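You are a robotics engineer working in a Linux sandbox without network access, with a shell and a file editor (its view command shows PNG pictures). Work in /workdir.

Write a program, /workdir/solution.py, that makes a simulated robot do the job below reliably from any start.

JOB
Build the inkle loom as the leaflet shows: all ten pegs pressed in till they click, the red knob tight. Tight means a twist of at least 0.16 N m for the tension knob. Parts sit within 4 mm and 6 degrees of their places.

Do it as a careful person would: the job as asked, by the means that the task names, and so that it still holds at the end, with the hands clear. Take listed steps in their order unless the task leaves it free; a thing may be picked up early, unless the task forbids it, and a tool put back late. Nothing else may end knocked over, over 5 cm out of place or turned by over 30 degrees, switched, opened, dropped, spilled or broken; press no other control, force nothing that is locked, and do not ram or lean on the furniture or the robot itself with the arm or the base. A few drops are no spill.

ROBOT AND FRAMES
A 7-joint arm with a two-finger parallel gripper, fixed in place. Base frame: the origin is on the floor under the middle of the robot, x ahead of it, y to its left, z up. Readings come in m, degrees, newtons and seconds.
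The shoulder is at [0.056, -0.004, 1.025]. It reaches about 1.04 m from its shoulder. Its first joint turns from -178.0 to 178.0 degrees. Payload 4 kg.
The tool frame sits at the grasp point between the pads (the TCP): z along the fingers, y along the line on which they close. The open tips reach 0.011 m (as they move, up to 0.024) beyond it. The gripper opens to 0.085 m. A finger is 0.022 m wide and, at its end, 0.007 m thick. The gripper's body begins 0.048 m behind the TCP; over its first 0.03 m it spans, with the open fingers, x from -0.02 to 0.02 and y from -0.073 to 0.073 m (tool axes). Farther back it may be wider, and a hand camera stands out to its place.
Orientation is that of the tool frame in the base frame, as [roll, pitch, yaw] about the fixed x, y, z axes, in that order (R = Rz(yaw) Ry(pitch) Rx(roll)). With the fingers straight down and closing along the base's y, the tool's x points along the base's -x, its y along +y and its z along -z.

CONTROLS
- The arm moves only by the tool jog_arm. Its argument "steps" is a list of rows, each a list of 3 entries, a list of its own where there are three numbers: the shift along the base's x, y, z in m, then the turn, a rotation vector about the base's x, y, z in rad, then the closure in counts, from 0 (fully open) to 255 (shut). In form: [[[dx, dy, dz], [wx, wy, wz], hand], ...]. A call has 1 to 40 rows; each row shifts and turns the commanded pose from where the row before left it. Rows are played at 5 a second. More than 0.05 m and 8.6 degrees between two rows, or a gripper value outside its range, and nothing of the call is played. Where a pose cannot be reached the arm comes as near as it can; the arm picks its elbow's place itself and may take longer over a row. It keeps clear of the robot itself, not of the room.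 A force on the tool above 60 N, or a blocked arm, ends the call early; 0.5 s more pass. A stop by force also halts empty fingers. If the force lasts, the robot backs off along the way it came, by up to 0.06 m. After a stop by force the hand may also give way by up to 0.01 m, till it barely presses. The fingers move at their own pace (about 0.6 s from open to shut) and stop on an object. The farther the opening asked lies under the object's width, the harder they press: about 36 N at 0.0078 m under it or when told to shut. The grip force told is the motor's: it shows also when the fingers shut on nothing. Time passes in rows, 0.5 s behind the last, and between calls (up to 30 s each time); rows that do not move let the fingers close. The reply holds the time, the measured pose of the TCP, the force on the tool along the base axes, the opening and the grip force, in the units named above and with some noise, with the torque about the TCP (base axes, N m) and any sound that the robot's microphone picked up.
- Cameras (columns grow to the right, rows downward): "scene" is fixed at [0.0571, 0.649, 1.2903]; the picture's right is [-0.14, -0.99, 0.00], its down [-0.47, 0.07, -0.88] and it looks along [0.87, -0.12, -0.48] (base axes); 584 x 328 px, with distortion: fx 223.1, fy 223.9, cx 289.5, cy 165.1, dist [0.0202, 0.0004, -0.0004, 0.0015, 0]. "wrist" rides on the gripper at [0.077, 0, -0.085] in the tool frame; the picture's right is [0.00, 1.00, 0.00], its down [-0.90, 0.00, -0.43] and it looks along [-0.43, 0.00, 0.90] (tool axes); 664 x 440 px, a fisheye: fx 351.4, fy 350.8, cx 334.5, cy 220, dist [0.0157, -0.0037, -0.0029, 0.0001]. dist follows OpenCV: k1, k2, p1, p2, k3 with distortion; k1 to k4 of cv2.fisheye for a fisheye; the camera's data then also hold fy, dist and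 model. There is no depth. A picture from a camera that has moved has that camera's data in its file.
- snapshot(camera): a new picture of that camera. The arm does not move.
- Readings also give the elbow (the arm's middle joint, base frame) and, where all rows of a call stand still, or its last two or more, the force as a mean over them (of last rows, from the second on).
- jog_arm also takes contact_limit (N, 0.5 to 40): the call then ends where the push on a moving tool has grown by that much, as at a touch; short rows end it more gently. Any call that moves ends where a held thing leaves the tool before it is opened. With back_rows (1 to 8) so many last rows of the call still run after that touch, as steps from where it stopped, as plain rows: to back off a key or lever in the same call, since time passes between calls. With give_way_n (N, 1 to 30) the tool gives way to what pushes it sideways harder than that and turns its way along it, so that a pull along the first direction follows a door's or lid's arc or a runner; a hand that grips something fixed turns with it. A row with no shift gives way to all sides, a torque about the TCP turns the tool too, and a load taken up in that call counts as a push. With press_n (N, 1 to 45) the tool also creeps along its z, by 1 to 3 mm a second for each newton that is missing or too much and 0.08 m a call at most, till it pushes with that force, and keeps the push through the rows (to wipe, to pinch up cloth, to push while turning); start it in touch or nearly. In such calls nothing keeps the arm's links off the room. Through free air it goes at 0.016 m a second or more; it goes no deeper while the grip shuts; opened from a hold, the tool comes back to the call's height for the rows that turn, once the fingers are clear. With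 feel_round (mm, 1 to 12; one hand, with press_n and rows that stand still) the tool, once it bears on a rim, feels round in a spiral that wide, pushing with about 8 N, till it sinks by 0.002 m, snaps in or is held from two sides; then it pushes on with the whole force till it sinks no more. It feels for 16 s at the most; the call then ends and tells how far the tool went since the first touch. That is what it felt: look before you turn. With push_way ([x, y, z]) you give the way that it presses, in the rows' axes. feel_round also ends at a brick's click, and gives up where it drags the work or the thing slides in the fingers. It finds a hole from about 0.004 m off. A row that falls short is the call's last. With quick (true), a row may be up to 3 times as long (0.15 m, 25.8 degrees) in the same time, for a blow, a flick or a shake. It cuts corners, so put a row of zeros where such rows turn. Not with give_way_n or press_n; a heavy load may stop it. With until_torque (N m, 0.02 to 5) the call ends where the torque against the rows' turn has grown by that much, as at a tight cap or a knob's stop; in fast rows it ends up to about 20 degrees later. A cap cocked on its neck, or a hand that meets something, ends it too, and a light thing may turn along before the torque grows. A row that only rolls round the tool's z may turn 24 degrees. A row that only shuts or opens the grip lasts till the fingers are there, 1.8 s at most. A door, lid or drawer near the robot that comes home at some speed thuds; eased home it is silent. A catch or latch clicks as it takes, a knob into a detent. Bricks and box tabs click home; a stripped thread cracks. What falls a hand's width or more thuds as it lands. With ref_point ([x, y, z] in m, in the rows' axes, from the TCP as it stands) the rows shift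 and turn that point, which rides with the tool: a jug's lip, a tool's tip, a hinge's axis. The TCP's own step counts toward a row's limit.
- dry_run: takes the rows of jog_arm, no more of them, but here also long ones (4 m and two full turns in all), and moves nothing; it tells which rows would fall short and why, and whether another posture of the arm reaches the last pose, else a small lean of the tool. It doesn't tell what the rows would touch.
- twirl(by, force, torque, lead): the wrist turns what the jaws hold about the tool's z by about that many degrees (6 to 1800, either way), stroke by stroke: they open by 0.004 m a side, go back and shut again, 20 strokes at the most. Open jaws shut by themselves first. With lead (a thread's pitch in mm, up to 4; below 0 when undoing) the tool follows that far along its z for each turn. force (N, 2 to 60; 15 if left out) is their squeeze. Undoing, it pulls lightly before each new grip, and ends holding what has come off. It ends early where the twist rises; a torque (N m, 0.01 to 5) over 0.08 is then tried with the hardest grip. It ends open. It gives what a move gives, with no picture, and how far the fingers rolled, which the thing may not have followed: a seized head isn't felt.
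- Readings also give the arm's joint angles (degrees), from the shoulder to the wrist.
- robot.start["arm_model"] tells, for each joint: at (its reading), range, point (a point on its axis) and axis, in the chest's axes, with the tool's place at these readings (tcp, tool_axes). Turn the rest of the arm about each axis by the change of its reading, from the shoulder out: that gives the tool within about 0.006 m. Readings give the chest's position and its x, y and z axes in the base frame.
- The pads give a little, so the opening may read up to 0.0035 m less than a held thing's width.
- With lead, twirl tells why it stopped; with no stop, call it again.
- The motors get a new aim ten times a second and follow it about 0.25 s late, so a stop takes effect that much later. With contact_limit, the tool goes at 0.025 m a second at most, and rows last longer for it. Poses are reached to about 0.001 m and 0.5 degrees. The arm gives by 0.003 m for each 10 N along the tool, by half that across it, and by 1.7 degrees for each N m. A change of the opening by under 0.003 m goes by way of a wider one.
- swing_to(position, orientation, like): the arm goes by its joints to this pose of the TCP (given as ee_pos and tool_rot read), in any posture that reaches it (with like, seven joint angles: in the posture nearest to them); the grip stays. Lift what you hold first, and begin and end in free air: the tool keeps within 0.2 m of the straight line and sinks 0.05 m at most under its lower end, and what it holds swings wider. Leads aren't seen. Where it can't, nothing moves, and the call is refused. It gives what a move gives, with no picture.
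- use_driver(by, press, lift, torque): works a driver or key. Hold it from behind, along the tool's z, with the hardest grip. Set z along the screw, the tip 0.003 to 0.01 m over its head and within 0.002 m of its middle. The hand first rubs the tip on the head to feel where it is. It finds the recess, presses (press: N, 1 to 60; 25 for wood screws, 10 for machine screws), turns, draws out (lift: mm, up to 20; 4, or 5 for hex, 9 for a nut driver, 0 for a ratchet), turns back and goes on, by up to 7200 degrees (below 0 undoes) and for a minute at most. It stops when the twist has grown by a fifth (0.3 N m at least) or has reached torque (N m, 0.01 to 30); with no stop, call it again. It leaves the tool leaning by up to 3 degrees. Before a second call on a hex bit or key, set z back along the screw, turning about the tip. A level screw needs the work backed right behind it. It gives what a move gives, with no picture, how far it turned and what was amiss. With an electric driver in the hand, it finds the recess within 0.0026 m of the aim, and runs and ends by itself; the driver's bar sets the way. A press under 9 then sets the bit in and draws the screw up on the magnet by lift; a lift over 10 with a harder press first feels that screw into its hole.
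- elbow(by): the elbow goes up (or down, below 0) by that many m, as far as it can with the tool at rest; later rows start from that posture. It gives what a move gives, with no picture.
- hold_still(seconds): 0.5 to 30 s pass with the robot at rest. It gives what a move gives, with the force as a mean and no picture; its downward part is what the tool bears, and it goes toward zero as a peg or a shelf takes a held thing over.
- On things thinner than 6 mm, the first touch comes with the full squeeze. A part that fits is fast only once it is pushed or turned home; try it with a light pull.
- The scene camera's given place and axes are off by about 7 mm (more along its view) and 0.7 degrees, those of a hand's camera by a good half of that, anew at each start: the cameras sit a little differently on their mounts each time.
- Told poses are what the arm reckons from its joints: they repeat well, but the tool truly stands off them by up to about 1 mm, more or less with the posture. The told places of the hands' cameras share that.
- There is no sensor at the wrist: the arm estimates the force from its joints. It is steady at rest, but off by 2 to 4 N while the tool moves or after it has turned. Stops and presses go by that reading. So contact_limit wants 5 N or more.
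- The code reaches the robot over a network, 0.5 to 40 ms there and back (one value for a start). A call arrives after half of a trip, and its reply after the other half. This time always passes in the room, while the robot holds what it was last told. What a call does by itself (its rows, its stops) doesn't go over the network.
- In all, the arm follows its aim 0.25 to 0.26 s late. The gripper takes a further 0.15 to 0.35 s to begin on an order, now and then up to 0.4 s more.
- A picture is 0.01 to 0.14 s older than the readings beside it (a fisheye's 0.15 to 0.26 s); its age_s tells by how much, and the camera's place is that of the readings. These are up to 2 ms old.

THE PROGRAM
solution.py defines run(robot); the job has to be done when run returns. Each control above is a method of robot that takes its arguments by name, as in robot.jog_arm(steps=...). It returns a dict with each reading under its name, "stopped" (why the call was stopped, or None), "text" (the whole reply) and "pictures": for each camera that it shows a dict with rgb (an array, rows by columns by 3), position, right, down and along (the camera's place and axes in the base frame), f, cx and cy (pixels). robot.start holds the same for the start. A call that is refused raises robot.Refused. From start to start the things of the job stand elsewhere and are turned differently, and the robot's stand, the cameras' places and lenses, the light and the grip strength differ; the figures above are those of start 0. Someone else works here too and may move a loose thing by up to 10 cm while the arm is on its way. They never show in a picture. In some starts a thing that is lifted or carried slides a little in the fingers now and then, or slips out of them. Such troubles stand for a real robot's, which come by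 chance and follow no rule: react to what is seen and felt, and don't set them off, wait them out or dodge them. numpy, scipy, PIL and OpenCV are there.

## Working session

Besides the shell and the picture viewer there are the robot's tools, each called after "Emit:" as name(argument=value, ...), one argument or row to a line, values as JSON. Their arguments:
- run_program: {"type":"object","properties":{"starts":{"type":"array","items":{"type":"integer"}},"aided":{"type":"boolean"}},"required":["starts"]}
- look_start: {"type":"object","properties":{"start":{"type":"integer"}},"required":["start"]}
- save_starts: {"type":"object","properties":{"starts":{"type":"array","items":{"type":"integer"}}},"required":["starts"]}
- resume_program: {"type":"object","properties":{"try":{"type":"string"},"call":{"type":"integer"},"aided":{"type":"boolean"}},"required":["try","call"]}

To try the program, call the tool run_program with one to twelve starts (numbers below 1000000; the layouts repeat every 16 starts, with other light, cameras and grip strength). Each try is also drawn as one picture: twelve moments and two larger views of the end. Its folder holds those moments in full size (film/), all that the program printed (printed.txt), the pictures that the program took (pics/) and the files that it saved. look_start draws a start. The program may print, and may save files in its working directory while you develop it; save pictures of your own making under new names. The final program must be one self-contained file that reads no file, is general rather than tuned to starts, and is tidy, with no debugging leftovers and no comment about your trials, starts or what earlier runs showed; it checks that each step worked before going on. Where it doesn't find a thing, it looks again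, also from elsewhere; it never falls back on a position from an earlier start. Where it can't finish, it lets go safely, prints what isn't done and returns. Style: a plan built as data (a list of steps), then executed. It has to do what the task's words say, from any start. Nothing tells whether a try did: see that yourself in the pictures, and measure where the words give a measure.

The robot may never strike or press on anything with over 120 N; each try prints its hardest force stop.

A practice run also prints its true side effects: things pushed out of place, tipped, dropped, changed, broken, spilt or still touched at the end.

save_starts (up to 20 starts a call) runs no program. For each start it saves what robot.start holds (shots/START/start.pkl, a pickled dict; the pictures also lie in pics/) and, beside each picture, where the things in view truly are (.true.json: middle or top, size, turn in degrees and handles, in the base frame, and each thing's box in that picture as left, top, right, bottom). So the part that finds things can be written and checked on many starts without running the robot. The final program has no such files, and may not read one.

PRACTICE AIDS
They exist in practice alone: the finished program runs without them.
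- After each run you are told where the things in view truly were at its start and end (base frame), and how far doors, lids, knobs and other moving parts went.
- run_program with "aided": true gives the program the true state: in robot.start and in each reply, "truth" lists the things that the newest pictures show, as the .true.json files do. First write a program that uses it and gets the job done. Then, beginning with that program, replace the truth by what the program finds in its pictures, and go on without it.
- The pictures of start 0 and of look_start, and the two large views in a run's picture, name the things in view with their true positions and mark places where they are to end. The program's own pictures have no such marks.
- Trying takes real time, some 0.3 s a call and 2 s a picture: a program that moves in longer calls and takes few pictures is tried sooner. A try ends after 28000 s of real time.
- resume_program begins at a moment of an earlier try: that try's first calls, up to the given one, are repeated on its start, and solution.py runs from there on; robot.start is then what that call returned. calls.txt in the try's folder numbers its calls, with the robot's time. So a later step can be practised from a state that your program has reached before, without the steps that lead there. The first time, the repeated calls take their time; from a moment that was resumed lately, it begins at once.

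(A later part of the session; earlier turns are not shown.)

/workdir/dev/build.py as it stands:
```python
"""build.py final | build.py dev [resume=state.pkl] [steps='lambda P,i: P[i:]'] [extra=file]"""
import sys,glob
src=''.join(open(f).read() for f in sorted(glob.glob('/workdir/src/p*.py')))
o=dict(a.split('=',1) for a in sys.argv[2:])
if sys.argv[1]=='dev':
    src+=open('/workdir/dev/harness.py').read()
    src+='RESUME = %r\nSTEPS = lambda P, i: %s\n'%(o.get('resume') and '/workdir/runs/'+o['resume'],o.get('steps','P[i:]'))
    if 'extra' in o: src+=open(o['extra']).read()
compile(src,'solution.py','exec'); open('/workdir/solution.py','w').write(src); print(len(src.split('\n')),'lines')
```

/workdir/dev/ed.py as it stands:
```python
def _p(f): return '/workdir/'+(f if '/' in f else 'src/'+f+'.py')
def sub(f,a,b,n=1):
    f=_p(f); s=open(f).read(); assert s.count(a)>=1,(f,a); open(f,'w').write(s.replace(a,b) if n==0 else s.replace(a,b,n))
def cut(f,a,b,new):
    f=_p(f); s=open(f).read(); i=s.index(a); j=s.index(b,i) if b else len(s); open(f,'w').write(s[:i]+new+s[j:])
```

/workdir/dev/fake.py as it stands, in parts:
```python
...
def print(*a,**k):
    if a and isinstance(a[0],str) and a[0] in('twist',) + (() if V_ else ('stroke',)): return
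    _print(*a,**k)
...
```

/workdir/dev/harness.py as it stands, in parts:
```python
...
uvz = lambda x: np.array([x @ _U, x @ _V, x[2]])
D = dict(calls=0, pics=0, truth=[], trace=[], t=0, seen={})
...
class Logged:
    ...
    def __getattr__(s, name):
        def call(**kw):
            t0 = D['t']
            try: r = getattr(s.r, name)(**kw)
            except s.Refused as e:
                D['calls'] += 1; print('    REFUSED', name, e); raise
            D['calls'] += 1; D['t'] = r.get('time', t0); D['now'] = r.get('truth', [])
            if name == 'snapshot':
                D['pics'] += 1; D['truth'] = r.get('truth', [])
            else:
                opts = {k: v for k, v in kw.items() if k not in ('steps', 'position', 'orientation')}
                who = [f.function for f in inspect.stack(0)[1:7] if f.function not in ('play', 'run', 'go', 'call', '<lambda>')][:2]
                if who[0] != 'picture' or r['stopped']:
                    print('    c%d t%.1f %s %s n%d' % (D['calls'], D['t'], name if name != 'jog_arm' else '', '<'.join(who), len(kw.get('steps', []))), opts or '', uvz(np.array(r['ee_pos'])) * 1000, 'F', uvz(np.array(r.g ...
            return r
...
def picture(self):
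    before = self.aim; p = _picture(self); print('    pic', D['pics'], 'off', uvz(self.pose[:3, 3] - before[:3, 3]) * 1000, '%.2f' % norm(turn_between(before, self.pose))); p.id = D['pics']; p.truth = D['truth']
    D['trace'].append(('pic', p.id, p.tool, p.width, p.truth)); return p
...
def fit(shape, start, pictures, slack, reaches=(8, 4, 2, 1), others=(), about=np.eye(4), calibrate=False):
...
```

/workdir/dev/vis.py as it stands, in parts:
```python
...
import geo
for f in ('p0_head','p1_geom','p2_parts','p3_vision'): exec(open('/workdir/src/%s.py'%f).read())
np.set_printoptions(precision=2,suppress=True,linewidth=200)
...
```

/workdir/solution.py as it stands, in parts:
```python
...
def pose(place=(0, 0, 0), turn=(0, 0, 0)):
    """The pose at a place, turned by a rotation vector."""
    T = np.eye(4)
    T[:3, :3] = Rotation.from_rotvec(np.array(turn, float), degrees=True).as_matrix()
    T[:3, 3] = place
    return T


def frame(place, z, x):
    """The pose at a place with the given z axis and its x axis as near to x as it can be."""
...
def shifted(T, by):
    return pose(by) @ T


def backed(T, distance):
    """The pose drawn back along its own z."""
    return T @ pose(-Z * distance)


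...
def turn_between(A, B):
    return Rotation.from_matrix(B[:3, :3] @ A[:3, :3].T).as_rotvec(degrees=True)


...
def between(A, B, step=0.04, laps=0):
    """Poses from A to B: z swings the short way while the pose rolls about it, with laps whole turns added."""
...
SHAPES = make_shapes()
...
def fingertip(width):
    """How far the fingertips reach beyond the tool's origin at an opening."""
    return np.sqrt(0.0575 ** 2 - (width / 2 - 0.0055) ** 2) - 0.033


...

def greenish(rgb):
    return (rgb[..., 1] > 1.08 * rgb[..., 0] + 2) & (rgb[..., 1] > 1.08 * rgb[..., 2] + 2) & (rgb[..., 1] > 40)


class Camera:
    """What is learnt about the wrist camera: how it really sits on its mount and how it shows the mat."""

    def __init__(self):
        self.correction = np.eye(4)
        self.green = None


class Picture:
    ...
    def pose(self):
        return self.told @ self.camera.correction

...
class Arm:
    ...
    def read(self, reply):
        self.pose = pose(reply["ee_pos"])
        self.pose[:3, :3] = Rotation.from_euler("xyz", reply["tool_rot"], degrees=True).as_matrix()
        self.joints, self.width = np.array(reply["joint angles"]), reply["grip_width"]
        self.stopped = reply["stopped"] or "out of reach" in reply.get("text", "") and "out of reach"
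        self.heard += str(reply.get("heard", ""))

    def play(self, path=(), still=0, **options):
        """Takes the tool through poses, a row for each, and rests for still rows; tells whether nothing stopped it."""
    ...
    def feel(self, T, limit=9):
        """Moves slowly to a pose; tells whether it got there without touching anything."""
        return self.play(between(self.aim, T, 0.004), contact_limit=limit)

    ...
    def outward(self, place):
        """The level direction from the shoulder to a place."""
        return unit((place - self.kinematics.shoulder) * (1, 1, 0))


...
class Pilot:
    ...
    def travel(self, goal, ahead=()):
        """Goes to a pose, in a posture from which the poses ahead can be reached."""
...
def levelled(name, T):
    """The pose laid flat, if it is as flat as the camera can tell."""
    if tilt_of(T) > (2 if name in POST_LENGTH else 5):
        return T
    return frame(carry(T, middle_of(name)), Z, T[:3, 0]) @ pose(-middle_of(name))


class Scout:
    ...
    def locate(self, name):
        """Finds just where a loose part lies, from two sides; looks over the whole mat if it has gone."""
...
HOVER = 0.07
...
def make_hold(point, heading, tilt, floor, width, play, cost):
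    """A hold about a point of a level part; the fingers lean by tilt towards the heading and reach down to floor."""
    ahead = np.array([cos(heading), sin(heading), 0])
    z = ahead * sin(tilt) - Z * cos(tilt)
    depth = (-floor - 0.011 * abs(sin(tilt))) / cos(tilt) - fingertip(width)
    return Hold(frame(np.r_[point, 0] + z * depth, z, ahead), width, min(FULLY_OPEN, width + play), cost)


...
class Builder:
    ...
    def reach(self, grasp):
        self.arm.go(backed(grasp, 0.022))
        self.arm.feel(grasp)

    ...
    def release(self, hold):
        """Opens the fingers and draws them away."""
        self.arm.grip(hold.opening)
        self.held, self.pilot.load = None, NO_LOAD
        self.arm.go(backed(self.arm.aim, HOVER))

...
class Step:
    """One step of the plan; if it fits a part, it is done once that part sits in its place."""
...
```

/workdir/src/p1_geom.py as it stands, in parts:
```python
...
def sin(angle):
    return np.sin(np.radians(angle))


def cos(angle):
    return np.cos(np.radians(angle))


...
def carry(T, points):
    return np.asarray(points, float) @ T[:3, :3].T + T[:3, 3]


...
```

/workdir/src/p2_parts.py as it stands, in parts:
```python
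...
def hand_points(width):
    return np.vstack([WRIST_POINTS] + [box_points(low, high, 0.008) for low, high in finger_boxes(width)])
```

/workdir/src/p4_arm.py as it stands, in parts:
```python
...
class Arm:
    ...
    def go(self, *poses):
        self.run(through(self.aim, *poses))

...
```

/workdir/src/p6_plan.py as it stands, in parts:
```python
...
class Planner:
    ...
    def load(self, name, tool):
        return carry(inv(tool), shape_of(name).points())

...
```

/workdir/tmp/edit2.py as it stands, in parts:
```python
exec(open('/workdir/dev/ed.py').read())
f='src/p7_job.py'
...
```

```bash
cd /workdir && grep -n "^RESUME" runs/038_start87/solution.py; ls runs/035_start87/*.pkl; grep "RESULT\|TROUBLE" runs/038_start87/log.txt; cat > tmp/e.py <<'EOF'
exec(open('/workdir/dev/ed.py').read())
cut('p3_vision','def greenish','class Camera','''def greenish(rgb):
    """Which pixels may be of the mat, under warm light as under cool."""
    red, green, blue = np.moveaxis(rgb + 4, -1, 0)
    return (green ** 2 > 1.27 * red * blue) & (1.07 * green > np.maximum(red, 1.1 * blue)) & (green > 44)


''')
EOF
python3 tmp/e.py
cat > tmp/x_pinch.py <<'EOF'
def pinch(self):
    arm,room=self.arm,self.room
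    self.scout.locate('washer')
    def truth():
        p=arm.picture(); return [(np.round(uvz(np.array(t['centre']))*1000).tolist(),t['tilt']) for t in p.truth if 'washer' in t['name']]
    for press,keep,to,opening in [(6,0,0.0270,0.032),(6,0,0.0262,0.032),(6,1,0.0270,0.032),(12,0,0.0270,0.032),(6,0,0.0275,0.032),(3,0,0.0266,0.032),(6,0,0.025,0.032)]:
      try:
        T=room.loose['washer']; T[2,3]=room.mat[2,3]+0.001
        holds=[make_hold((0,0),h,0,0.0005,0.028,opening-0.028,0) for h in range(0,360,10)]
        hold=min(holds,key=lambda h:norm(turn_between(arm.pose,T@h.tool)))
        arm.opening=opening; self.pilot.travel(backed(T@hold.tool,HOVER)); arm.picture()
        p=arm.picture(); room.loose['washer']=T=levelled('washer',fit(SHAPES['washer'],T,[p],(0.004,0.004,0.0002,0.1,0.1,1),(12,6,3,1)).pose)
        grasp=T@hold.tool; self.reach(grasp)
        aim=arm.aim; arm.play(still=6,press_n=press)
        z0=arm.pose[2,3]; arm.opening=to
        if keep: arm.play(still=6,press_n=press)
        else: arm.play(still=6)
        w1,z1=arm.width,arm.pose[2,3]; print('   TEXT',D.get('text'))
        ws=[]
        for k in range(4):
            arm.play(between(arm.aim,shifted(arm.aim,Z*0.002),0.001),still=2); ws.append((round(arm.pose[2,3]*1000,1),round(arm.width*1000,1),D['gf']))
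        arm.play(between(arm.aim,shifted(arm.aim,Z*0.05),0.01)); w2=arm.width; a=truth()
        print('RESULT',press,keep,to,opening,'z',round(z0*1000,1),round(z1*1000,1),'w',w1,w2,ws,a)
        arm.feel(shifted(grasp,Z*0.001)); self.release(hold)
      except Trouble: pass
    for press,off in [(5,0.009),(3,0.022)]:
        self.scout.locate('washer'); T=room.loose['washer']; T[2,3]=room.mat[2,3]+0.001; a=truth()
        way=-room.mat[:3,0]*(1 if off<0.01 else -1)
        hook=backed(frame(T[:3,3]-way*off+Z*0.002,-Z,np.cross(Z,way)*np.sign(np.cross(Z,way)@arm.outward(T[:3,3]))),fingertip(0))
        arm.opening=0; self.pilot.travel(backed(hook,HOVER)); self.reach(hook); arm.play(still=6,press_n=press)
        arm.play(between(arm.aim,shifted(arm.aim,way*0.03),0.003),press_n=press); arm.play(between(arm.aim,backed(arm.aim,HOVER))); arm.opening=0.06
        print('DRAG',press,off,a,truth())
PINCH=Step('pinch',pinch)
EOF
sed -i "s/D\['now'\] = r.get('truth', \[\])/D['now'] = r.get('truth', []); D['text'] = r.get('text', '').replace(chr(10), ' | ')[:700]; D['gf'] = r.get('gripper_force')/" dev/harness.py
python3 dev/build.py dev resume=035_start87/state_101.pkl 'steps=[PINCH]' extra=tmp/x_pinch.py
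```

```text
1797:RESUME = '/workdir/runs/035_start87/state_100.pkl'
runs/035_start87/state_0.pkl
runs/035_start87/state_100.pkl
runs/035_start87/state_154.pkl
runs/035_start87/state_36.pkl
runs/035_start87/state_60.pkl
runs/035_start87/trace.pkl
RESULT 12 0.027 0.032 0 z 774.2 774.8 w 0.0264 0.0304 0.0 [([0.532, 0.239, 0.752], 0)] [([0.532, 0.239, 0.752], 0)]
RESULT 12 0.0263 0.032 0 z 774.2 776.1 w 0.0268 0.0264 0.0 [([0.533, 0.239, 0.752], 0)] [([0.533, 0.239, 0.752], 0)]
RESULT 12 0.0257 0.032 0 z 774.2 776.5 w 0.0253 0.026 0.0 [([0.533, 0.239, 0.752], 0)] [([0.533, 0.239, 0.752], 0)]
RESULT 25 0.0263 0.032 0 z 773.9 775.9 w 0.0297 0.0264 0.0 [([0.533, 0.239, 0.752], 0)] [([0.533, 0.239, 0.752], 0)]
RESULT 25 0.025 0.032 0 z 774.2 776.4 w 0.024 0.0279 0.0 [([0.533, 0.239, 0.752], 0)] [([0.533, 0.239, 0.752], 0)]
RESULT 5 0.027 0.032 0 z 774.3 774.8 w 0.0268 0.0264 0.0 [([0.534, 0.239, 0.752], 0)] [([0.534, 0.239, 0.752], 0)]
RESULT 0 0.0265 0.032 0 z 774.2 776.3 w 0.026 0.026 0.0 [([0.534, 0.238, 0.752], 0)] [([0.534, 0.238, 0.752], 0)]
1869 lines
```

```bash
cd /workdir && python3 dev/build.py dev resume=035_start87/state_100.pkl 'steps=[PINCH]' extra=tmp/x_pinch.py; for s in 89 91 92 94; do grep -A8 "pick washer" runs/040_start$s/log.txt | grep "grip<pick" | cut -c1-120; done; grep -h '"brass washer"' -A12 shots/0/pics/000_scene.true.json | tr -d ' \n' | head -c 600
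```

```text
1869 lines
    c70 t94.9  grip<pick n1  [259.1 542.8 779.1] F [ 0.7  1.5 -0.3] w25.9 q [24 45  3 94 -4 33  1]   
    c87 t126.0  grip<pick n1  [258.6 542.1 780. ] F [ 0.3 -0.3  0.3] w25.9 q [23 45  2 94 -3 33  1]   
    c70 t104.0  grip<pick n1  [208.7 542.8 780.2] F [0.5 0.2 0.7] w25.9 q [ 15  45 -20  98  28  34 -30]   
    c70 t101.0  grip<pick n1  [409.1 443.1 779.8] F [-0.1  0.5  1.6] w26.0 q [ 0 45 -2 94 -2 34 21]   
{"time_s":0.0,"things":[{"name":"shortpost","centre":[0.765,-0.07,0.758],"size":[0.04,0.114,0.015],"yaw":-32.0,"tilt":0,"foot_top_z":[0.751,0.766],"box":[419,180,452,193]},{"name":"tallpost","centre":[0.964,-0.174,0.756],"size":[0.04,0.234,0.015],"yaw":-98.0,"tilt":5,"foot_top_z":[0.74,0.773],"box":[411,153,444,175]},{"name":"mediumpost","centre":[0.855,-0.081,0.758],"size":[0.04,0.154,0.015],"yaw":-45.0,"tilt":0,"foot_top_z":[0.751,0.766],"box":[404,167,443,184]},{"name":"tensionblock","centre":[0.47,0.157,0.762],"size":[0.066,0.094,0.022],"yaw":76.0,"tilt":0,"foot_top_z":[0.751,0.773],"box":
```

Emit:
resume_program(
  try="035_start87",
  call=100,
  aided=true,
)

```text
start 87: the program ran to its end; ended at 349 s after 172 calls; force stops 0; side effects: none; picture: runs/047_start87/film.png
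truly, at the start (base frame, m): short post middle [0.719, 0.026, 0.758], turned -45.0 degrees; tall post middle [0.864, -0.034, 0.758], turned -45.0 degrees; medium post middle [0.784, -0.01, 0.758], turned -45.0 degrees; tension block middle [0.442, 0.237, 0.762], turned 73.0 degrees; brass washer middle [0.534, 0.166, 0.76], turned -45.0 degrees; warp peg middle [0.258, 0.457, 0.763], turned -45.0 degrees; warp peg middle [0.288, 0.427, 0.763], turned -45.0 degrees; warp peg middle [0.318, 0.397, 0.763], turned -45.0 degrees; warp peg middle [0.347, 0.367, 0.763], turned -45.0 degrees; warp peg middle [0.377, 0.338, 0.763], turned -45.0 degrees; warp peg middle [0.35, 0.548, 0.763], turned -45.0 degrees; warp peg middle [0.38, 0.519, 0.763], turned -45.0 degrees; warp peg middle [0.41, 0.489, 0.763], turned -45.0 degrees; warp peg middle [0.439, 0.459, 0.763], turned -45.0 degrees; warp peg middle [0.469, 0.43, 0.763], turned -45.0 degrees; tension knob middle [0.511, 0.084, 0.754], turned 110.0 degrees
truly, at the end (base frame, m): short post middle [0.719, 0.026, 0.758], turned -45.0 degrees; tall post middle [0.864, -0.034, 0.758], turned -45.0 degrees; medium post middle [0.784, -0.01, 0.758], turned -45.0 degrees; tension block middle [0.658, 0.24, 0.796], turned -45.0 degrees; brass washer middle [0.532, 0.234, 0.752], turned -47.0 degrees; warp peg middle [0.258, 0.457, 0.763], turned -45.0 degrees; warp peg middle [0.288, 0.427, 0.763], turned -45.0 degrees; warp peg middle [0.318, 0.397, 0.763], turned -45.0 degrees; warp peg middle [0.347, 0.367, 0.763], turned -45.0 degrees; warp peg middle [0.377, 0.338, 0.763], turned -45.0 degrees; warp peg middle [0.35, 0.549, 0.763], turned -45.0 degrees; warp peg middle [0.38, 0.519, 0.763], turned -45.0 degrees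; warp peg middle [0.41, 0.489, 0.763], turned -45.0 degrees; warp peg middle [0.439, 0.459, 0.763], turned -45.0 degrees; warp peg middle [0.469, 0.43, 0.763], turned -45.0 degrees; tension knob middle [0.511, 0.084, 0.754], turned 108.0 degrees
The loom is built.
END t 349.4 calls 272 pics 31 cpu 4
```

```bash
cd /workdir && grep "RESULT\|TROUBLE\|DRAG" runs/047_start87/log.txt | cut -c1-330; grep TEXT runs/047_start87/log.txt | head -2 | cut -c1-500; grep "^    c" runs/047_start87/log.txt | sed -n 4,16p | cut -c1-200; tail -22 runs/047_start87/log.txt | grep "^    c" | cut -c1-140
```

```text
RESULT 6 0 0.027 0.032 z 774.1 776.0 w 0.0255 0.0268 [(np.float64(776.2), 25.5, 0.7), (np.float64(775.6), 26.8, 0.0), (np.float64(777.2), 26.8, 0.0), (np.float64(779.2), 26.8, 0.1)] [([208.0, 546.0, 752.0], 0)]
RESULT 6 0 0.0262 0.032 z 774.5 775.8 w 0.0255 0.0264 [(np.float64(776.1), 26.4, 0.5), (np.float64(776.3), 26.4, 0.1), (np.float64(776.7), 26.4, 0.3), (np.float64(778.7), 26.4, 0.1)] [([207.0, 545.0, 752.0], 0)]
RESULT 6 1 0.027 0.032 z 774.2 776.3 w 0.0255 0.0268 [(np.float64(776.4), 25.5, 0.2), (np.float64(776.3), 29.7, 0.0), (np.float64(778.2), 26.8, 0.0), (np.float64(780.0), 26.8, 0.0)] [([209.0, 545.0, 752.0], 0)]
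RESULT 12 0 0.027 0.032 z 774.6 775.4 w 0.026 0.0273 [(np.float64(776.1), 26.0, 0.5), (np.float64(776.2), 26.0, 0.7), (np.float64(775.9), 29.9, 0.1), (np.float64(777.7), 27.3, 0.1)] [([209.0, 545.0, 752.0], 0)]
RESULT 6 0 0.0275 0.032 z 774.3 774.6 w 0.0273 0.0273 [(np.float64(774.6), 27.3, 0.0), (np.float64(775.8), 27.3, 0.2), (np.float64(777.9), 27.3, 0.1), (np.float64(779.7), 27.3, 0.0)] [([208.0, 542.0, 752.0], 0)]
RESULT 3 0 0.0266 0.032 z 774.4 774.7 w 0.0268 0.0268 [(np.float64(775.0), 26.8, 0.0), (np.float64(776.9), 26.8, 0.1), (np.float64(778.9), 26.8, 0.2), (np.float64(780.8), 26.8, 0.0)] [([209.0, 542.0, 752.0], 0)]
RESULT 6 0 0.025 0.032 z 774.5 776.9 w 0.022 0.0249 [(np.float64(776.9), 21.6, 0.5), (np.float64(777.0), 21.6, 0.1), (np.float64(777.0), 24.9, 0.1), (np.float64(779.1), 24.9, 0.2)] [([209.0, 542.0, 752.0], 0)]
DRAG 5 0.009 [([209.0, 542.0, 752.0], 0)] [([210.0, 541.0, 752.0], 0)]
DRAG 3 0.022 [([210.0, 541.0, 752.0], 0)] [([211.0, 542.0, 752.0], 0)]
   TEXT time: 163.2 | ee_pos: [0.5331, 0.2388, 0.776] | tool_rot: [180.0, -0.2, 20.2] | force: [-3.0, -0.7, 9.2] | mean force: [-2.47, -0.54, 8.76] | ft_torque: [-0.08, -0.16, -0.15] | grip_width: 0.0255 | gripper_force: 0.7 | joint angles: [15.9, 49.1, -18.4, 87.8, 19.3, 46.0, -21.6] | elbow: [0.3659, 0.082, 1.302] | joints allow a turn about the tool's z of: [210.0, -230.0] | chest position: [-0.0002, -0.0, 1.0248] | chest axes: [[1.0, 0.0, 0.0002], [0.0, 1.0, 0.0001], [-0.0002, -0.0001, 1.0]]
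   TEXT time: 186.5 | ee_pos: [0.5332, 0.2393, 0.7758] | tool_rot: [-179.9, -0.3, 20.4] | force: [-1.8, 1.4, 9.6] | mean force: [-1.42, 0.55, 7.7] | ft_torque: [0.08, 0.06, -0.03] | grip_width: 0.0255 | gripper_force: 1.1 | joint angles: [16.6, 49.0, -17.2, 87.9, 18.1, 45.6, -20.6] | elbow: [0.365, 0.0851, 1.3021] | joints allow a turn about the tool's z of: [210.0, -230.0] | chest position: [-0.0002, -0.0, 1.0248] | chest axes: [[1.0, 0.0, 0.0002], [0.0, 1.0, 0.0001], [-0.0002, -0.0001, 1.0]]
    c108 t155.3  try_route<travel n4  [208.2 545.  845.3] F [-0.7  1.7 -0.9] w32.3 q [ 15  43 -21  85  17  56 -20]   
    c113 t157.8  reach<pinch n2  [208.2 544.8 797.5] F [-1.  -0.6  0.7] w32.3 q [ 15  47 -19  87  19  49 -21]   
    c114 t159.5  feel<reach n6 {'contact_limit': 9} [208.2 545.  775.4] F [-0.5  0.2  0.9] w32.3 q [ 16  49 -18  88  19  46 -21]   
    c115 t161.2  pinch<attempt n6 {'press_n': 6} [207.9 545.2 774.1] F [-0.7 -0.6  4.9] w32.3 q [ 16  49 -18  88  19  46 -22]   
    c116 t163.2  pinch<attempt n6  [208.1 545.8 776. ] F [-1.4 -2.1  8.8] w25.5 q [ 16  49 -18  88  19  46 -22]   
    c117 t164.7  pinch<attempt n5  [208.1 545.7 776.2] F [-1.6 -1.6  6. ] w25.5 q [ 16  49 -18  88  19  46 -22]   
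    c118 t166.7  pinch<attempt n5  [208.1 545.3 775.6] F [-1.  -0.5  2.1] w26.8 q [ 16  49 -18  88  19  46 -21]   
    c119 t168.2  pinch<attempt n5  [208.6 545.2 777.2] F [-1.4  1.   0.8] w26.8 q [ 16  49 -18  88  19  46 -21]   
    c120 t169.8  pinch<attempt n5  [208.5 545.3 779.2] F [-1.   0.8  0.3] w26.8 q [ 16  49 -18  88  19  46 -21]   
    c121 t171.5  pinch<attempt n6  [208.5 545.  829.5] F [-1.1  0.1 -1.4] w26.8 q [ 15  44 -20  86  17  53 -20]   
    c124 t175.5  feel<pinch n14 {'contact_limit': 9} [207.7 544.8 775.8] F [ 0.3 -1.  -0.1] w26.8 q [ 16  49 -18  88  19  46 -21]   
    c125 t176.7  grip<release n1  [207.7 544.8 775.8] F [ 0.2 -0.8 -0.5] w31.9 q [ 16  49 -18  88  18  46 -21]   
    c126 t177.6  release<pinch n2  [207.3 544.3 846.1] F [ 1.3  0.3 -1.5] w31.9 q [ 15  43 -20  85  16  55 -20]   
    c253 t329.2  pinch<attempt n11 {'press_n': 5} [191.2 542.1 776.6] F [ 0.1 -0.7  5.4] w0.0 q [ 10  51 -32  89  34  49 -10]   
    c254 t330.2  pinch<attempt n2  [189.6 540.5 843.6] F [-0.8  1.  -0.1] w0.0 q [  8  45 -35  87  30  56  -7]   
    c257 t333.3  try_route<travel n5  [172.3 518.9 847.1] F [-0.4  0.6 -0.5] w85.1 q [ 54  31  15 119  57  17 -66]   
    c260 t336.1  try_route<travel n5  [228.5 499.6 847.2] F [-1.8 -0.  -0.3] w85.1 q [-23  41 -46 117  31  12 -16]   
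    c265 t339.7  try_route<travel n5  [188.9 541.2 846.9] F [-1.1 -0.3  0.9] w0.0 q [  5  48 -42  86  35  60 -10]   
    c266 t340.6  reach<pinch n2  [188.9 541.9 799.1] F [-2.3 -0.4  2.5] w0.0 q [  7  51 -39  88  37  54 -13]   
    c267 t342.3  feel<reach n6 {'contact_limit': 9} [188.9 541.5 777.1] F [ 0.6  2.5 -2.4] w0.0 q [  8  53 -37  89  38  51 -14]   
    c268 t344.0  pinch<attempt n6 {'press_n': 3} [188.9 541.5 774.9] F [0.7 0.4 2.2] w0.0 q [  8  53 -37  89  38  51 -14]   
    c269 t346.8  pinch<attempt n11 {'press_n': 3} [217.3 542.8 776.7] F [-2.3 -0.4  3. ] w0.0 q [  5  54 -37  87  38  52 -10]   
    c270 t347.8  pinch<attempt n2  [219.3 541.4 844.3] F [ 0.5  1.2 -2.7] w0.0 q [  3  48 -40  84  34  60  -6]   
```

```bash
cd /workdir && python3 - <<'EOF'
import json
for t in json.load(open('shots/0/pics/000_scene.true.json'))['things'][:7]+json.load(open('shots/0/pics/000_scene.true.json'))['things'][-1:]: print(t['name'],t['size'],t['foot_top_z'])
EOF
grep -A12 "  pick " runs/040_start89/log.txt | grep "  pick \|grip<pick" | cut -c1-100 | sed 's/\[.*\] w/ w/' | head -24
```

```text
short post [0.04, 0.114, 0.015] [0.751, 0.766]
tall post [0.04, 0.234, 0.015] [0.74, 0.773]
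medium post [0.04, 0.154, 0.015] [0.751, 0.766]
tension block [0.066, 0.094, 0.022] [0.751, 0.773]
brass washer [0.028, 0.028, 0.002] [0.759, 0.761]
warp peg [0.014, 0.014, 0.081] [0.756, 0.77]
warp peg [0.014, 0.014, 0.081] [0.756, 0.77]
tension knob [0.032, 0.032, 0.016] [0.733, 0.773]
  pick block tilt 12 w 0.034 cost 17
    c48 t68.5  grip<pick n1   w33.9 q [ 31  48  12  88 -14  57
  pick washer tilt 8 w 0.027 cost 16
    c70 t94.9  grip<pick n1   w25.9 q [24 45  3 94 -4 33  1]  
  pick knob tilt 35 w 0.031 cost 70
    c93 t129.4  grip<pick n1   w31.4 q [ 8 64 -1 60 -8 21 14] 
  pick knob tilt 10 w 0.031 cost 20
    c113 t152.2  grip<pick n1   w32.0 q [ 27  50  10  84 -11  
  pick short post tilt 45 w 0.04 cost 0
    c286 t380.5  grip<pick n1   w40.0 q [-32  77 -42  52  -3  
  pick medium post tilt 15 w 0.04 cost 8
    c308 t414.8  grip<pick n1   w40.0 q [-4 72 -6 34 -7 65 50]
  pick medium post tilt 45 w 0.04 cost 20
    c328 t445.5  grip<pick n1   w40.0 q [ 51  52  28 119 -38 -
  pick tall post tilt 45 w 0.04 cost 23
    c350 t479.5  grip<pick n1   w40.0 q [-13  76   4  39 -56  
  pick tall post tilt 0 w 0.04 cost 0
    c372 t510.6  grip<pick n1   w40.0 q [ 4 67  1 44 -1 70 42]
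  pick tall post tilt 45 w 0.04 cost 20
    c392 t537.9  grip<pick n1   w40.0 q [ 32  51  14 110 -47 -
  pick peg 9 tilt 15 w 0.014 cost 0
    c414 t564.6  grip<pick n1   w14.4 q [  79   67   67   85  
  pick peg 6 tilt 15 w 0.014 cost 0
    c448 t612.8  grip<pick n1   w14.4 q [  82   65   63   84  
```

```bash
cd /workdir && cat > tmp/x_pinch.py <<'EOF'
def pinch(self):
    arm,room=self.arm,self.room
    self.scout.locate('washer')
    def where():
        arm.opening=max(arm.opening,0.05); p=arm.picture(); t=[t for t in p.truth if 'washer' in t['name']]
        if t: D['wt']=t[0]
        return np.array(D['wt']['centre']),D['wt']['tilt']
    c,_=where(); sign=1
    for name,opening,alongx,tilt,press,lift in [('pad',0.06,0,0,3,0),('pad hover',0.06,0,0,3,0.0012),('narrow',0,1,0,3,0),('narrow rake',0,1,25,3,0),('narrow chisel',0,1,-25,3,0),('pad rake',0.06,0,12,3,0),('pad rake shut',0,0,20,3,0),('pad chisel shut',0,0,-20,3,0),('narrow hover',0,1,0,3,0.0012)]:
      try:
        sign=-sign; way=room.mat[:3,0]*sign; side=np.cross(Z,way)
        z=-Z*cos(tilt)-way*sin(tilt)
        x=way if alongx else side
        x=x*np.sign(x@(U_+V_))
        R=frame(np.zeros(3),z,x); pts=carry(R,hand_points(opening)); pts=pts[pts[:,2]<pts[:,2].min()+0.004]
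        if opening: pts=pts[pts@way<pts.mean(0)@way+0.012] if np.ptp(pts@way)>0.03 else pts
        front=(pts@way).max(); low=pts[:,2].min()
        P=np.r_[c[:2],room.mat[2,3]]-way*(0.014+0.004+front)-Z*(low-0.0005)
        hook=shifted(R,P)
        arm.opening=opening; self.pilot.travel(shifted(hook,Z*0.06)); arm.go(shifted(hook,Z*0.015)); arm.feel(hook); arm.play(still=6,press_n=press); z0=arm.pose[2,3]
        if lift:
            arm.play([shifted(arm.aim,Z*lift)],still=2); z0=arm.pose[2,3]
            arm.play(between(arm.aim,shifted(arm.aim,way*0.02),0.001))
        else: arm.play(between(arm.aim,shifted(arm.aim,way*0.02),0.001),press_n=press)
        z1=arm.pose[2,3]; arm.play(between(arm.aim,shifted(arm.aim,Z*0.08)))
        c1,t=where(); print('PUSH',name,'z %.1f %.1f'%(z0*1000,z1*1000),'moved',round((c1-c)@way*1000,1),t); c=c1
      except Trouble: pass
    for force in (3,8):
        T=pose(np.r_[c[:2],room.mat[2,3]+0.001])
        holds=[make_hold((0,0),h,0,0.0005,0.028,0.006,0) for h in range(0,360,10)]
        hold=min(holds,key=lambda h:norm(turn_between(arm.pose,T@h.tool)))
        arm.opening=0.034; self.pilot.travel(backed(T@hold.tool,HOVER)); self.reach(T@hold.tool); arm.play(still=6,press_n=3); arm.play([shifted(arm.aim,Z*0.0012)],still=2)
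        arm.read(arm.robot.twirl(by=-10,force=force,lead=-1)); print('TWIRL',arm.width,arm.pose[2,3],D['text']); arm.aim=arm.pose
        arm.opening=arm.width-0.001; arm.play(between(arm.aim,shifted(arm.aim,Z*0.05),0.005)); print('   after',arm.width,D['gf'],[t['centre'] for t in arm.picture().truth if 'washer' in t['name']])
        arm.feel(shifted(T@hold.tool,Z*0.001)); self.release(hold); c,_=where()
U_,V_=_U,_V
PINCH=Step('pinch',pinch)
EOF
python3 dev/build.py dev resume=035_start87/state_100.pkl 'steps=[PINCH]' extra=tmp/x_pinch.py
```

```text
1873 lines
```

Emit:
resume_program(
  try="035_start87",
  call=100,
  aided=true,
)

```text
start 87: the program ran to its end; ended at 873 s after 475 calls; force stops 0; side effects: none; picture: runs/048_start87/film.png
truly, at the start (base frame, m): short post middle [0.719, 0.026, 0.758], turned -45.0 degrees; tall post middle [0.864, -0.034, 0.758], turned -45.0 degrees; medium post middle [0.784, -0.01, 0.758], turned -45.0 degrees; tension block middle [0.442, 0.237, 0.762], turned 73.0 degrees; brass washer middle [0.534, 0.166, 0.76], turned -45.0 degrees; warp peg middle [0.258, 0.457, 0.763], turned -45.0 degrees; warp peg middle [0.288, 0.427, 0.763], turned -45.0 degrees; warp peg middle [0.318, 0.397, 0.763], turned -45.0 degrees; warp peg middle [0.347, 0.367, 0.763], turned -45.0 degrees; warp peg middle [0.377, 0.338, 0.763], turned -45.0 degrees; warp peg middle [0.35, 0.548, 0.763], turned -45.0 degrees; warp peg middle [0.38, 0.519, 0.763], turned -45.0 degrees; warp peg middle [0.41, 0.489, 0.763], turned -45.0 degrees; warp peg middle [0.439, 0.459, 0.763], turned -45.0 degrees; warp peg middle [0.469, 0.43, 0.763], turned -45.0 degrees; tension knob middle [0.511, 0.084, 0.754], turned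 110.0 degrees
truly, at the end (base frame, m): short post middle [0.719, 0.027, 0.758], turned -45.0 degrees; tall post middle [0.864, -0.033, 0.758], turned -45.0 degrees; medium post middle [0.784, -0.01, 0.758], turned -45.0 degrees; tension block middle [0.658, 0.24, 0.796], turned -45.0 degrees; brass washer middle [0.437, 0.339, 0.752], turned -23.0 degrees; warp peg middle [0.258, 0.457, 0.763], turned -45.0 degrees; warp peg middle [0.288, 0.427, 0.763], turned -45.0 degrees; warp peg middle [0.318, 0.397, 0.763], turned -45.0 degrees; warp peg middle [0.347, 0.371, 0.766], turned -27.0 degrees; warp peg middle [0.377, 0.367, 0.763], turned 127.0 degrees; warp peg middle [0.35, 0.549, 0.763], turned -45.0 degrees; warp peg middle [0.38, 0.519, 0.763], turned -45.0 degrees; warp peg middle [0.41, 0.489, 0.763], turned -45.0 degrees; warp peg middle [0.439, 0.46, 0.763], turned -45.0 degrees; warp peg middle [0.469, 0.43, 0.763], turned -45.0 degrees; tension knob middle [0.511, 0.084, 0.753], turned 101.0 degrees
Not done: pinch
END t 873.4 calls 575 pics 67 cpu 10
```

```bash
cd /workdir && R=$(ls -d runs/* | tail -1); grep -A3 "Traceback" $R/log.txt; grep "PUSH\|TROUBLE\|TWIRL\|after\|REFUSED" $R/log.txt | cut -c1-900
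```

```text
PUSH pad z 769.8 771.4 moved 7.1 0
PUSH pad hover z 769.8 771.5 moved 4.9 0
PUSH narrow z 775.0 774.9 moved 17.0 0
PUSH narrow rake z 777.2 777.1 moved 12.0 0
PUSH narrow chisel z 777.1 778.7 moved 8.5 0
PUSH pad rake z 776.8 768.2 moved 1.4 0
PUSH pad rake shut z 774.7 776.6 moved 4.2 0
PUSH pad chisel shut z 774.7 776.9 moved 1.4 0
PUSH narrow hover z 775.0 775.8 moved 14.1 0
TWIRL 0.0 0.7769 time: 298.9 | ee_pos: [0.5095, 0.261, 0.7769] | tool_rot: [179.9, -0.1, -40.3] | force: [1.1, -0.7, -1.2] | mean force: [1.16, -0.67, -1.23] | ft_torque: [0.24, 0.09, -0.05] | grip_width: 0.0 | gripper_force: 27.3 | joint angles: [22.2, 47.4, -13.1, 90.0, 14.1, 44.2, -81.7] | elbow: [0.348, 0.1109, 1.3111] | chest position: [0.0, 0.0001, 1.0248] | chest axes: [[1.0, 0.0, 0.0], [0.0, 1.0, 0.0], [0.0, 0.0, 1.0]] | fingers rolled: -1.0 | strokes: 2 | stopped: the grip shut on nothing
    REFUSED jog_arm 257 is not a number from 0 to 255
PUSH pad z 769.6 771.2 moved 8.5 0
PUSH pad hover z 770.8 771.3 moved 0.7 0
PUSH narrow z 774.9 775.0 moved 16.3 0
PUSH narrow rake z 777.2 777.1 moved 12.0 0
PUSH narrow chisel z 777.1 778.1 moved 7.8 0
PUSH pad rake z 776.2 768.8 moved 0.7 0
PUSH pad rake shut z 774.9 776.5 moved 0.7 0
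PUSH pad chisel shut z 774.9 777.0 moved 2.1 0
PUSH narrow hover z 774.9 774.9 moved 15.6 0
TWIRL 0.0128 0.777 time: 437.2 | ee_pos: [0.4874, 0.2858, 0.777] | tool_rot: [179.9, 0.1, -30.2] | force: [1.5, 0.1, 4.0] | mean force: [1.69, 0.07, 3.66] | ft_torque: [-0.1, 0.24, -0.14] | grip_width: 0.0128 | gripper_force: 0.2 | joint angles: [23.9, 47.3, -16.1, 91.1, 17.0, 44.1, -77.5] | elbow: [0.3441, 0.1201, 1.311] | chest position: [0.0, 0.0001, 1.0248] | chest axes: [[1.0, 0.0, 0.0], [0.0, 1.0, 0.0], [0.0, 0.0, 1.0]] | fingers rolled: -10.0 | strokes: 1
   after 0.0121 0.1 [[0.487, 0.286, 0.752]]
TWIRL 0.0 0.7771 time: 457.8 | ee_pos: [0.4871, 0.2856, 0.7771] | tool_rot: [-180.0, 0.1, -40.0] | force: [0.7, 0.5, -1.6] | mean force: [0.45, 0.69, -1.65] | ft_torque: [-0.14, 0.09, -0.23] | grip_width: 0.0 | gripper_force: 29.3 | joint angles: [25.7, 46.8, -13.0, 91.4, 13.6, 43.4, -84.6] | elbow: [0.338, 0.1281, 1.314] | chest position: [0.0, 0.0001, 1.0248] | chest axes: [[1.0, 0.0, 0.0], [0.0, 1.0, 0.0], [0.0, 0.0, 1.0]] | fingers rolled: 0.0 | strokes: 0 | stopped: the jaws are shut, and hold nothing
    REFUSED jog_arm 257 is not a number from 0 to 255
PUSH pad z 769.8 771.2 moved 1.4 0
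PUSH pad hover z 769.9 771.3 moved 2.8 0
PUSH narrow z 774.8 775.0 moved 14.1 0
PUSH narrow rake z 777.1 777.1 moved 11.3 0
PUSH narrow chisel z 777.2 778.3 moved 8.5 0
PUSH pad rake z 776.4 771.9 moved 1.4 0
PUSH pad rake shut z 775.1 776.3 moved 1.4 0
PUSH pad chisel shut z 774.8 776.9 moved 1.4 0
PUSH narrow hover z 774.7 774.9 moved 17.0 0
TWIRL 0.0 0.7769 time: 594.0 | ee_pos: [0.4691, 0.3032, 0.7769] | tool_rot: [-179.9, 0.0, -40.0] | force: [-1.0, -0.2, 1.1] | mean force: [-0.12, 0.12, 2.04] | ft_torque: [0.24, -0.19, -0.06] | grip_width: 0.0 | gripper_force: 30.8 | joint angles: [26.1, 46.9, -16.9, 92.4, 18.1, 43.3, -91.2] | elbow: [0.337, 0.129, 1.313] | chest position: [0.0, 0.0001, 1.0248] | chest axes: [[1.0, 0.0, 0.0], [0.0, 1.0, 0.0], [0.0, 0.0, 1.0]] | fingers rolled: 0.0 | strokes: 0 | stopped: the grip shut on nothing
    REFUSED jog_arm 257 is not a number from 0 to 255
PUSH pad z 769.8 771.5 moved 2.1 0
PUSH pad hover z 769.7 771.6 moved 2.1 0
PUSH narrow z 774.8 774.8 moved 16.3 0
PUSH narrow rake z 777.3 777.2 moved 10.6 0
PUSH narrow chisel z 777.2 779.1 moved 6.4 0
PUSH pad rake z 776.4 777.8 moved 1.4 0
PUSH pad rake shut z 774.8 776.5 moved 1.4 0
PUSH pad chisel shut z 774.8 776.8 moved 1.4 0
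PUSH narrow hover z 774.8 774.9 moved 17.0 0
TWIRL 0.0 0.7769 time: 731.4 | ee_pos: [0.4511, 0.3232, 0.7769] | tool_rot: [-179.9, 0.0, -39.9] | force: [0.8, 1.5, -1.6] | mean force: [0.5, 1.26, -0.2] | ft_torque: [-0.2, 0.21, -0.21] | grip_width: 0.0 | gripper_force: 30.7 | joint angles: [27.7, 47.2, -19.3, 92.7, 20.6, 43.5, -96.2] | elbow: [0.3352, 0.1378, 1.312] | chest position: [0.0, 0.0001, 1.0248] | chest axes: [[1.0, 0.0, 0.0], [0.0, 1.0, 0.0], [0.0, 0.0, 1.0]] | fingers rolled: 0.0 | strokes: 0 | stopped: the grip shut on nothing
    REFUSED jog_arm 257 is not a number from 0 to 255
PUSH pad z 780.7 779.9 moved 0.0 0
PUSH pad hover z 769.8 771.4 moved 4.9 0
PUSH narrow z 774.8 774.7 moved 14.1 0
PUSH narrow rake z 777.2 777.1 moved 12.0 0
PUSH narrow chisel z 777.3 778.7 moved 7.1 0
PUSH pad rake z 776.1 781.6 moved 2.8 0
PUSH pad rake shut z 774.8 776.7 moved 4.9 0
PUSH pad chisel shut z 774.6 776.6 moved 1.4 0
PUSH narrow hover z 775.9 775.6 moved 15.6 0
TWIRL 0.0 0.7768 time: 869.7 | ee_pos: [0.4366, 0.3383, 0.7768] | tool_rot: [-179.9, 0.0, -49.9] | force: [-1.0, -0.1, -0.8] | mean force: [-0.35, 1.41, 1.93] | ft_torque: [0.04, -0.02, -0.02] | grip_width: 0.0 | gripper_force: 27.9 | joint angles: [27.2, 48.1, -24.1, 92.8, 25.7, 44.6, -112.7] | elbow: [0.3393, 0.1369, 1.3078] | chest position: [0.0, 0.0001, 1.0248] | chest axes: [[1.0, 0.0, 0.0], [0.0, 1.0, 0.0], [0.0, 0.0, 1.0]] | fingers rolled: 0.0 | strokes: 0 | stopped: the grip shut on nothing
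    REFUSED jog_arm 257 is not a number from 0 to 255
```

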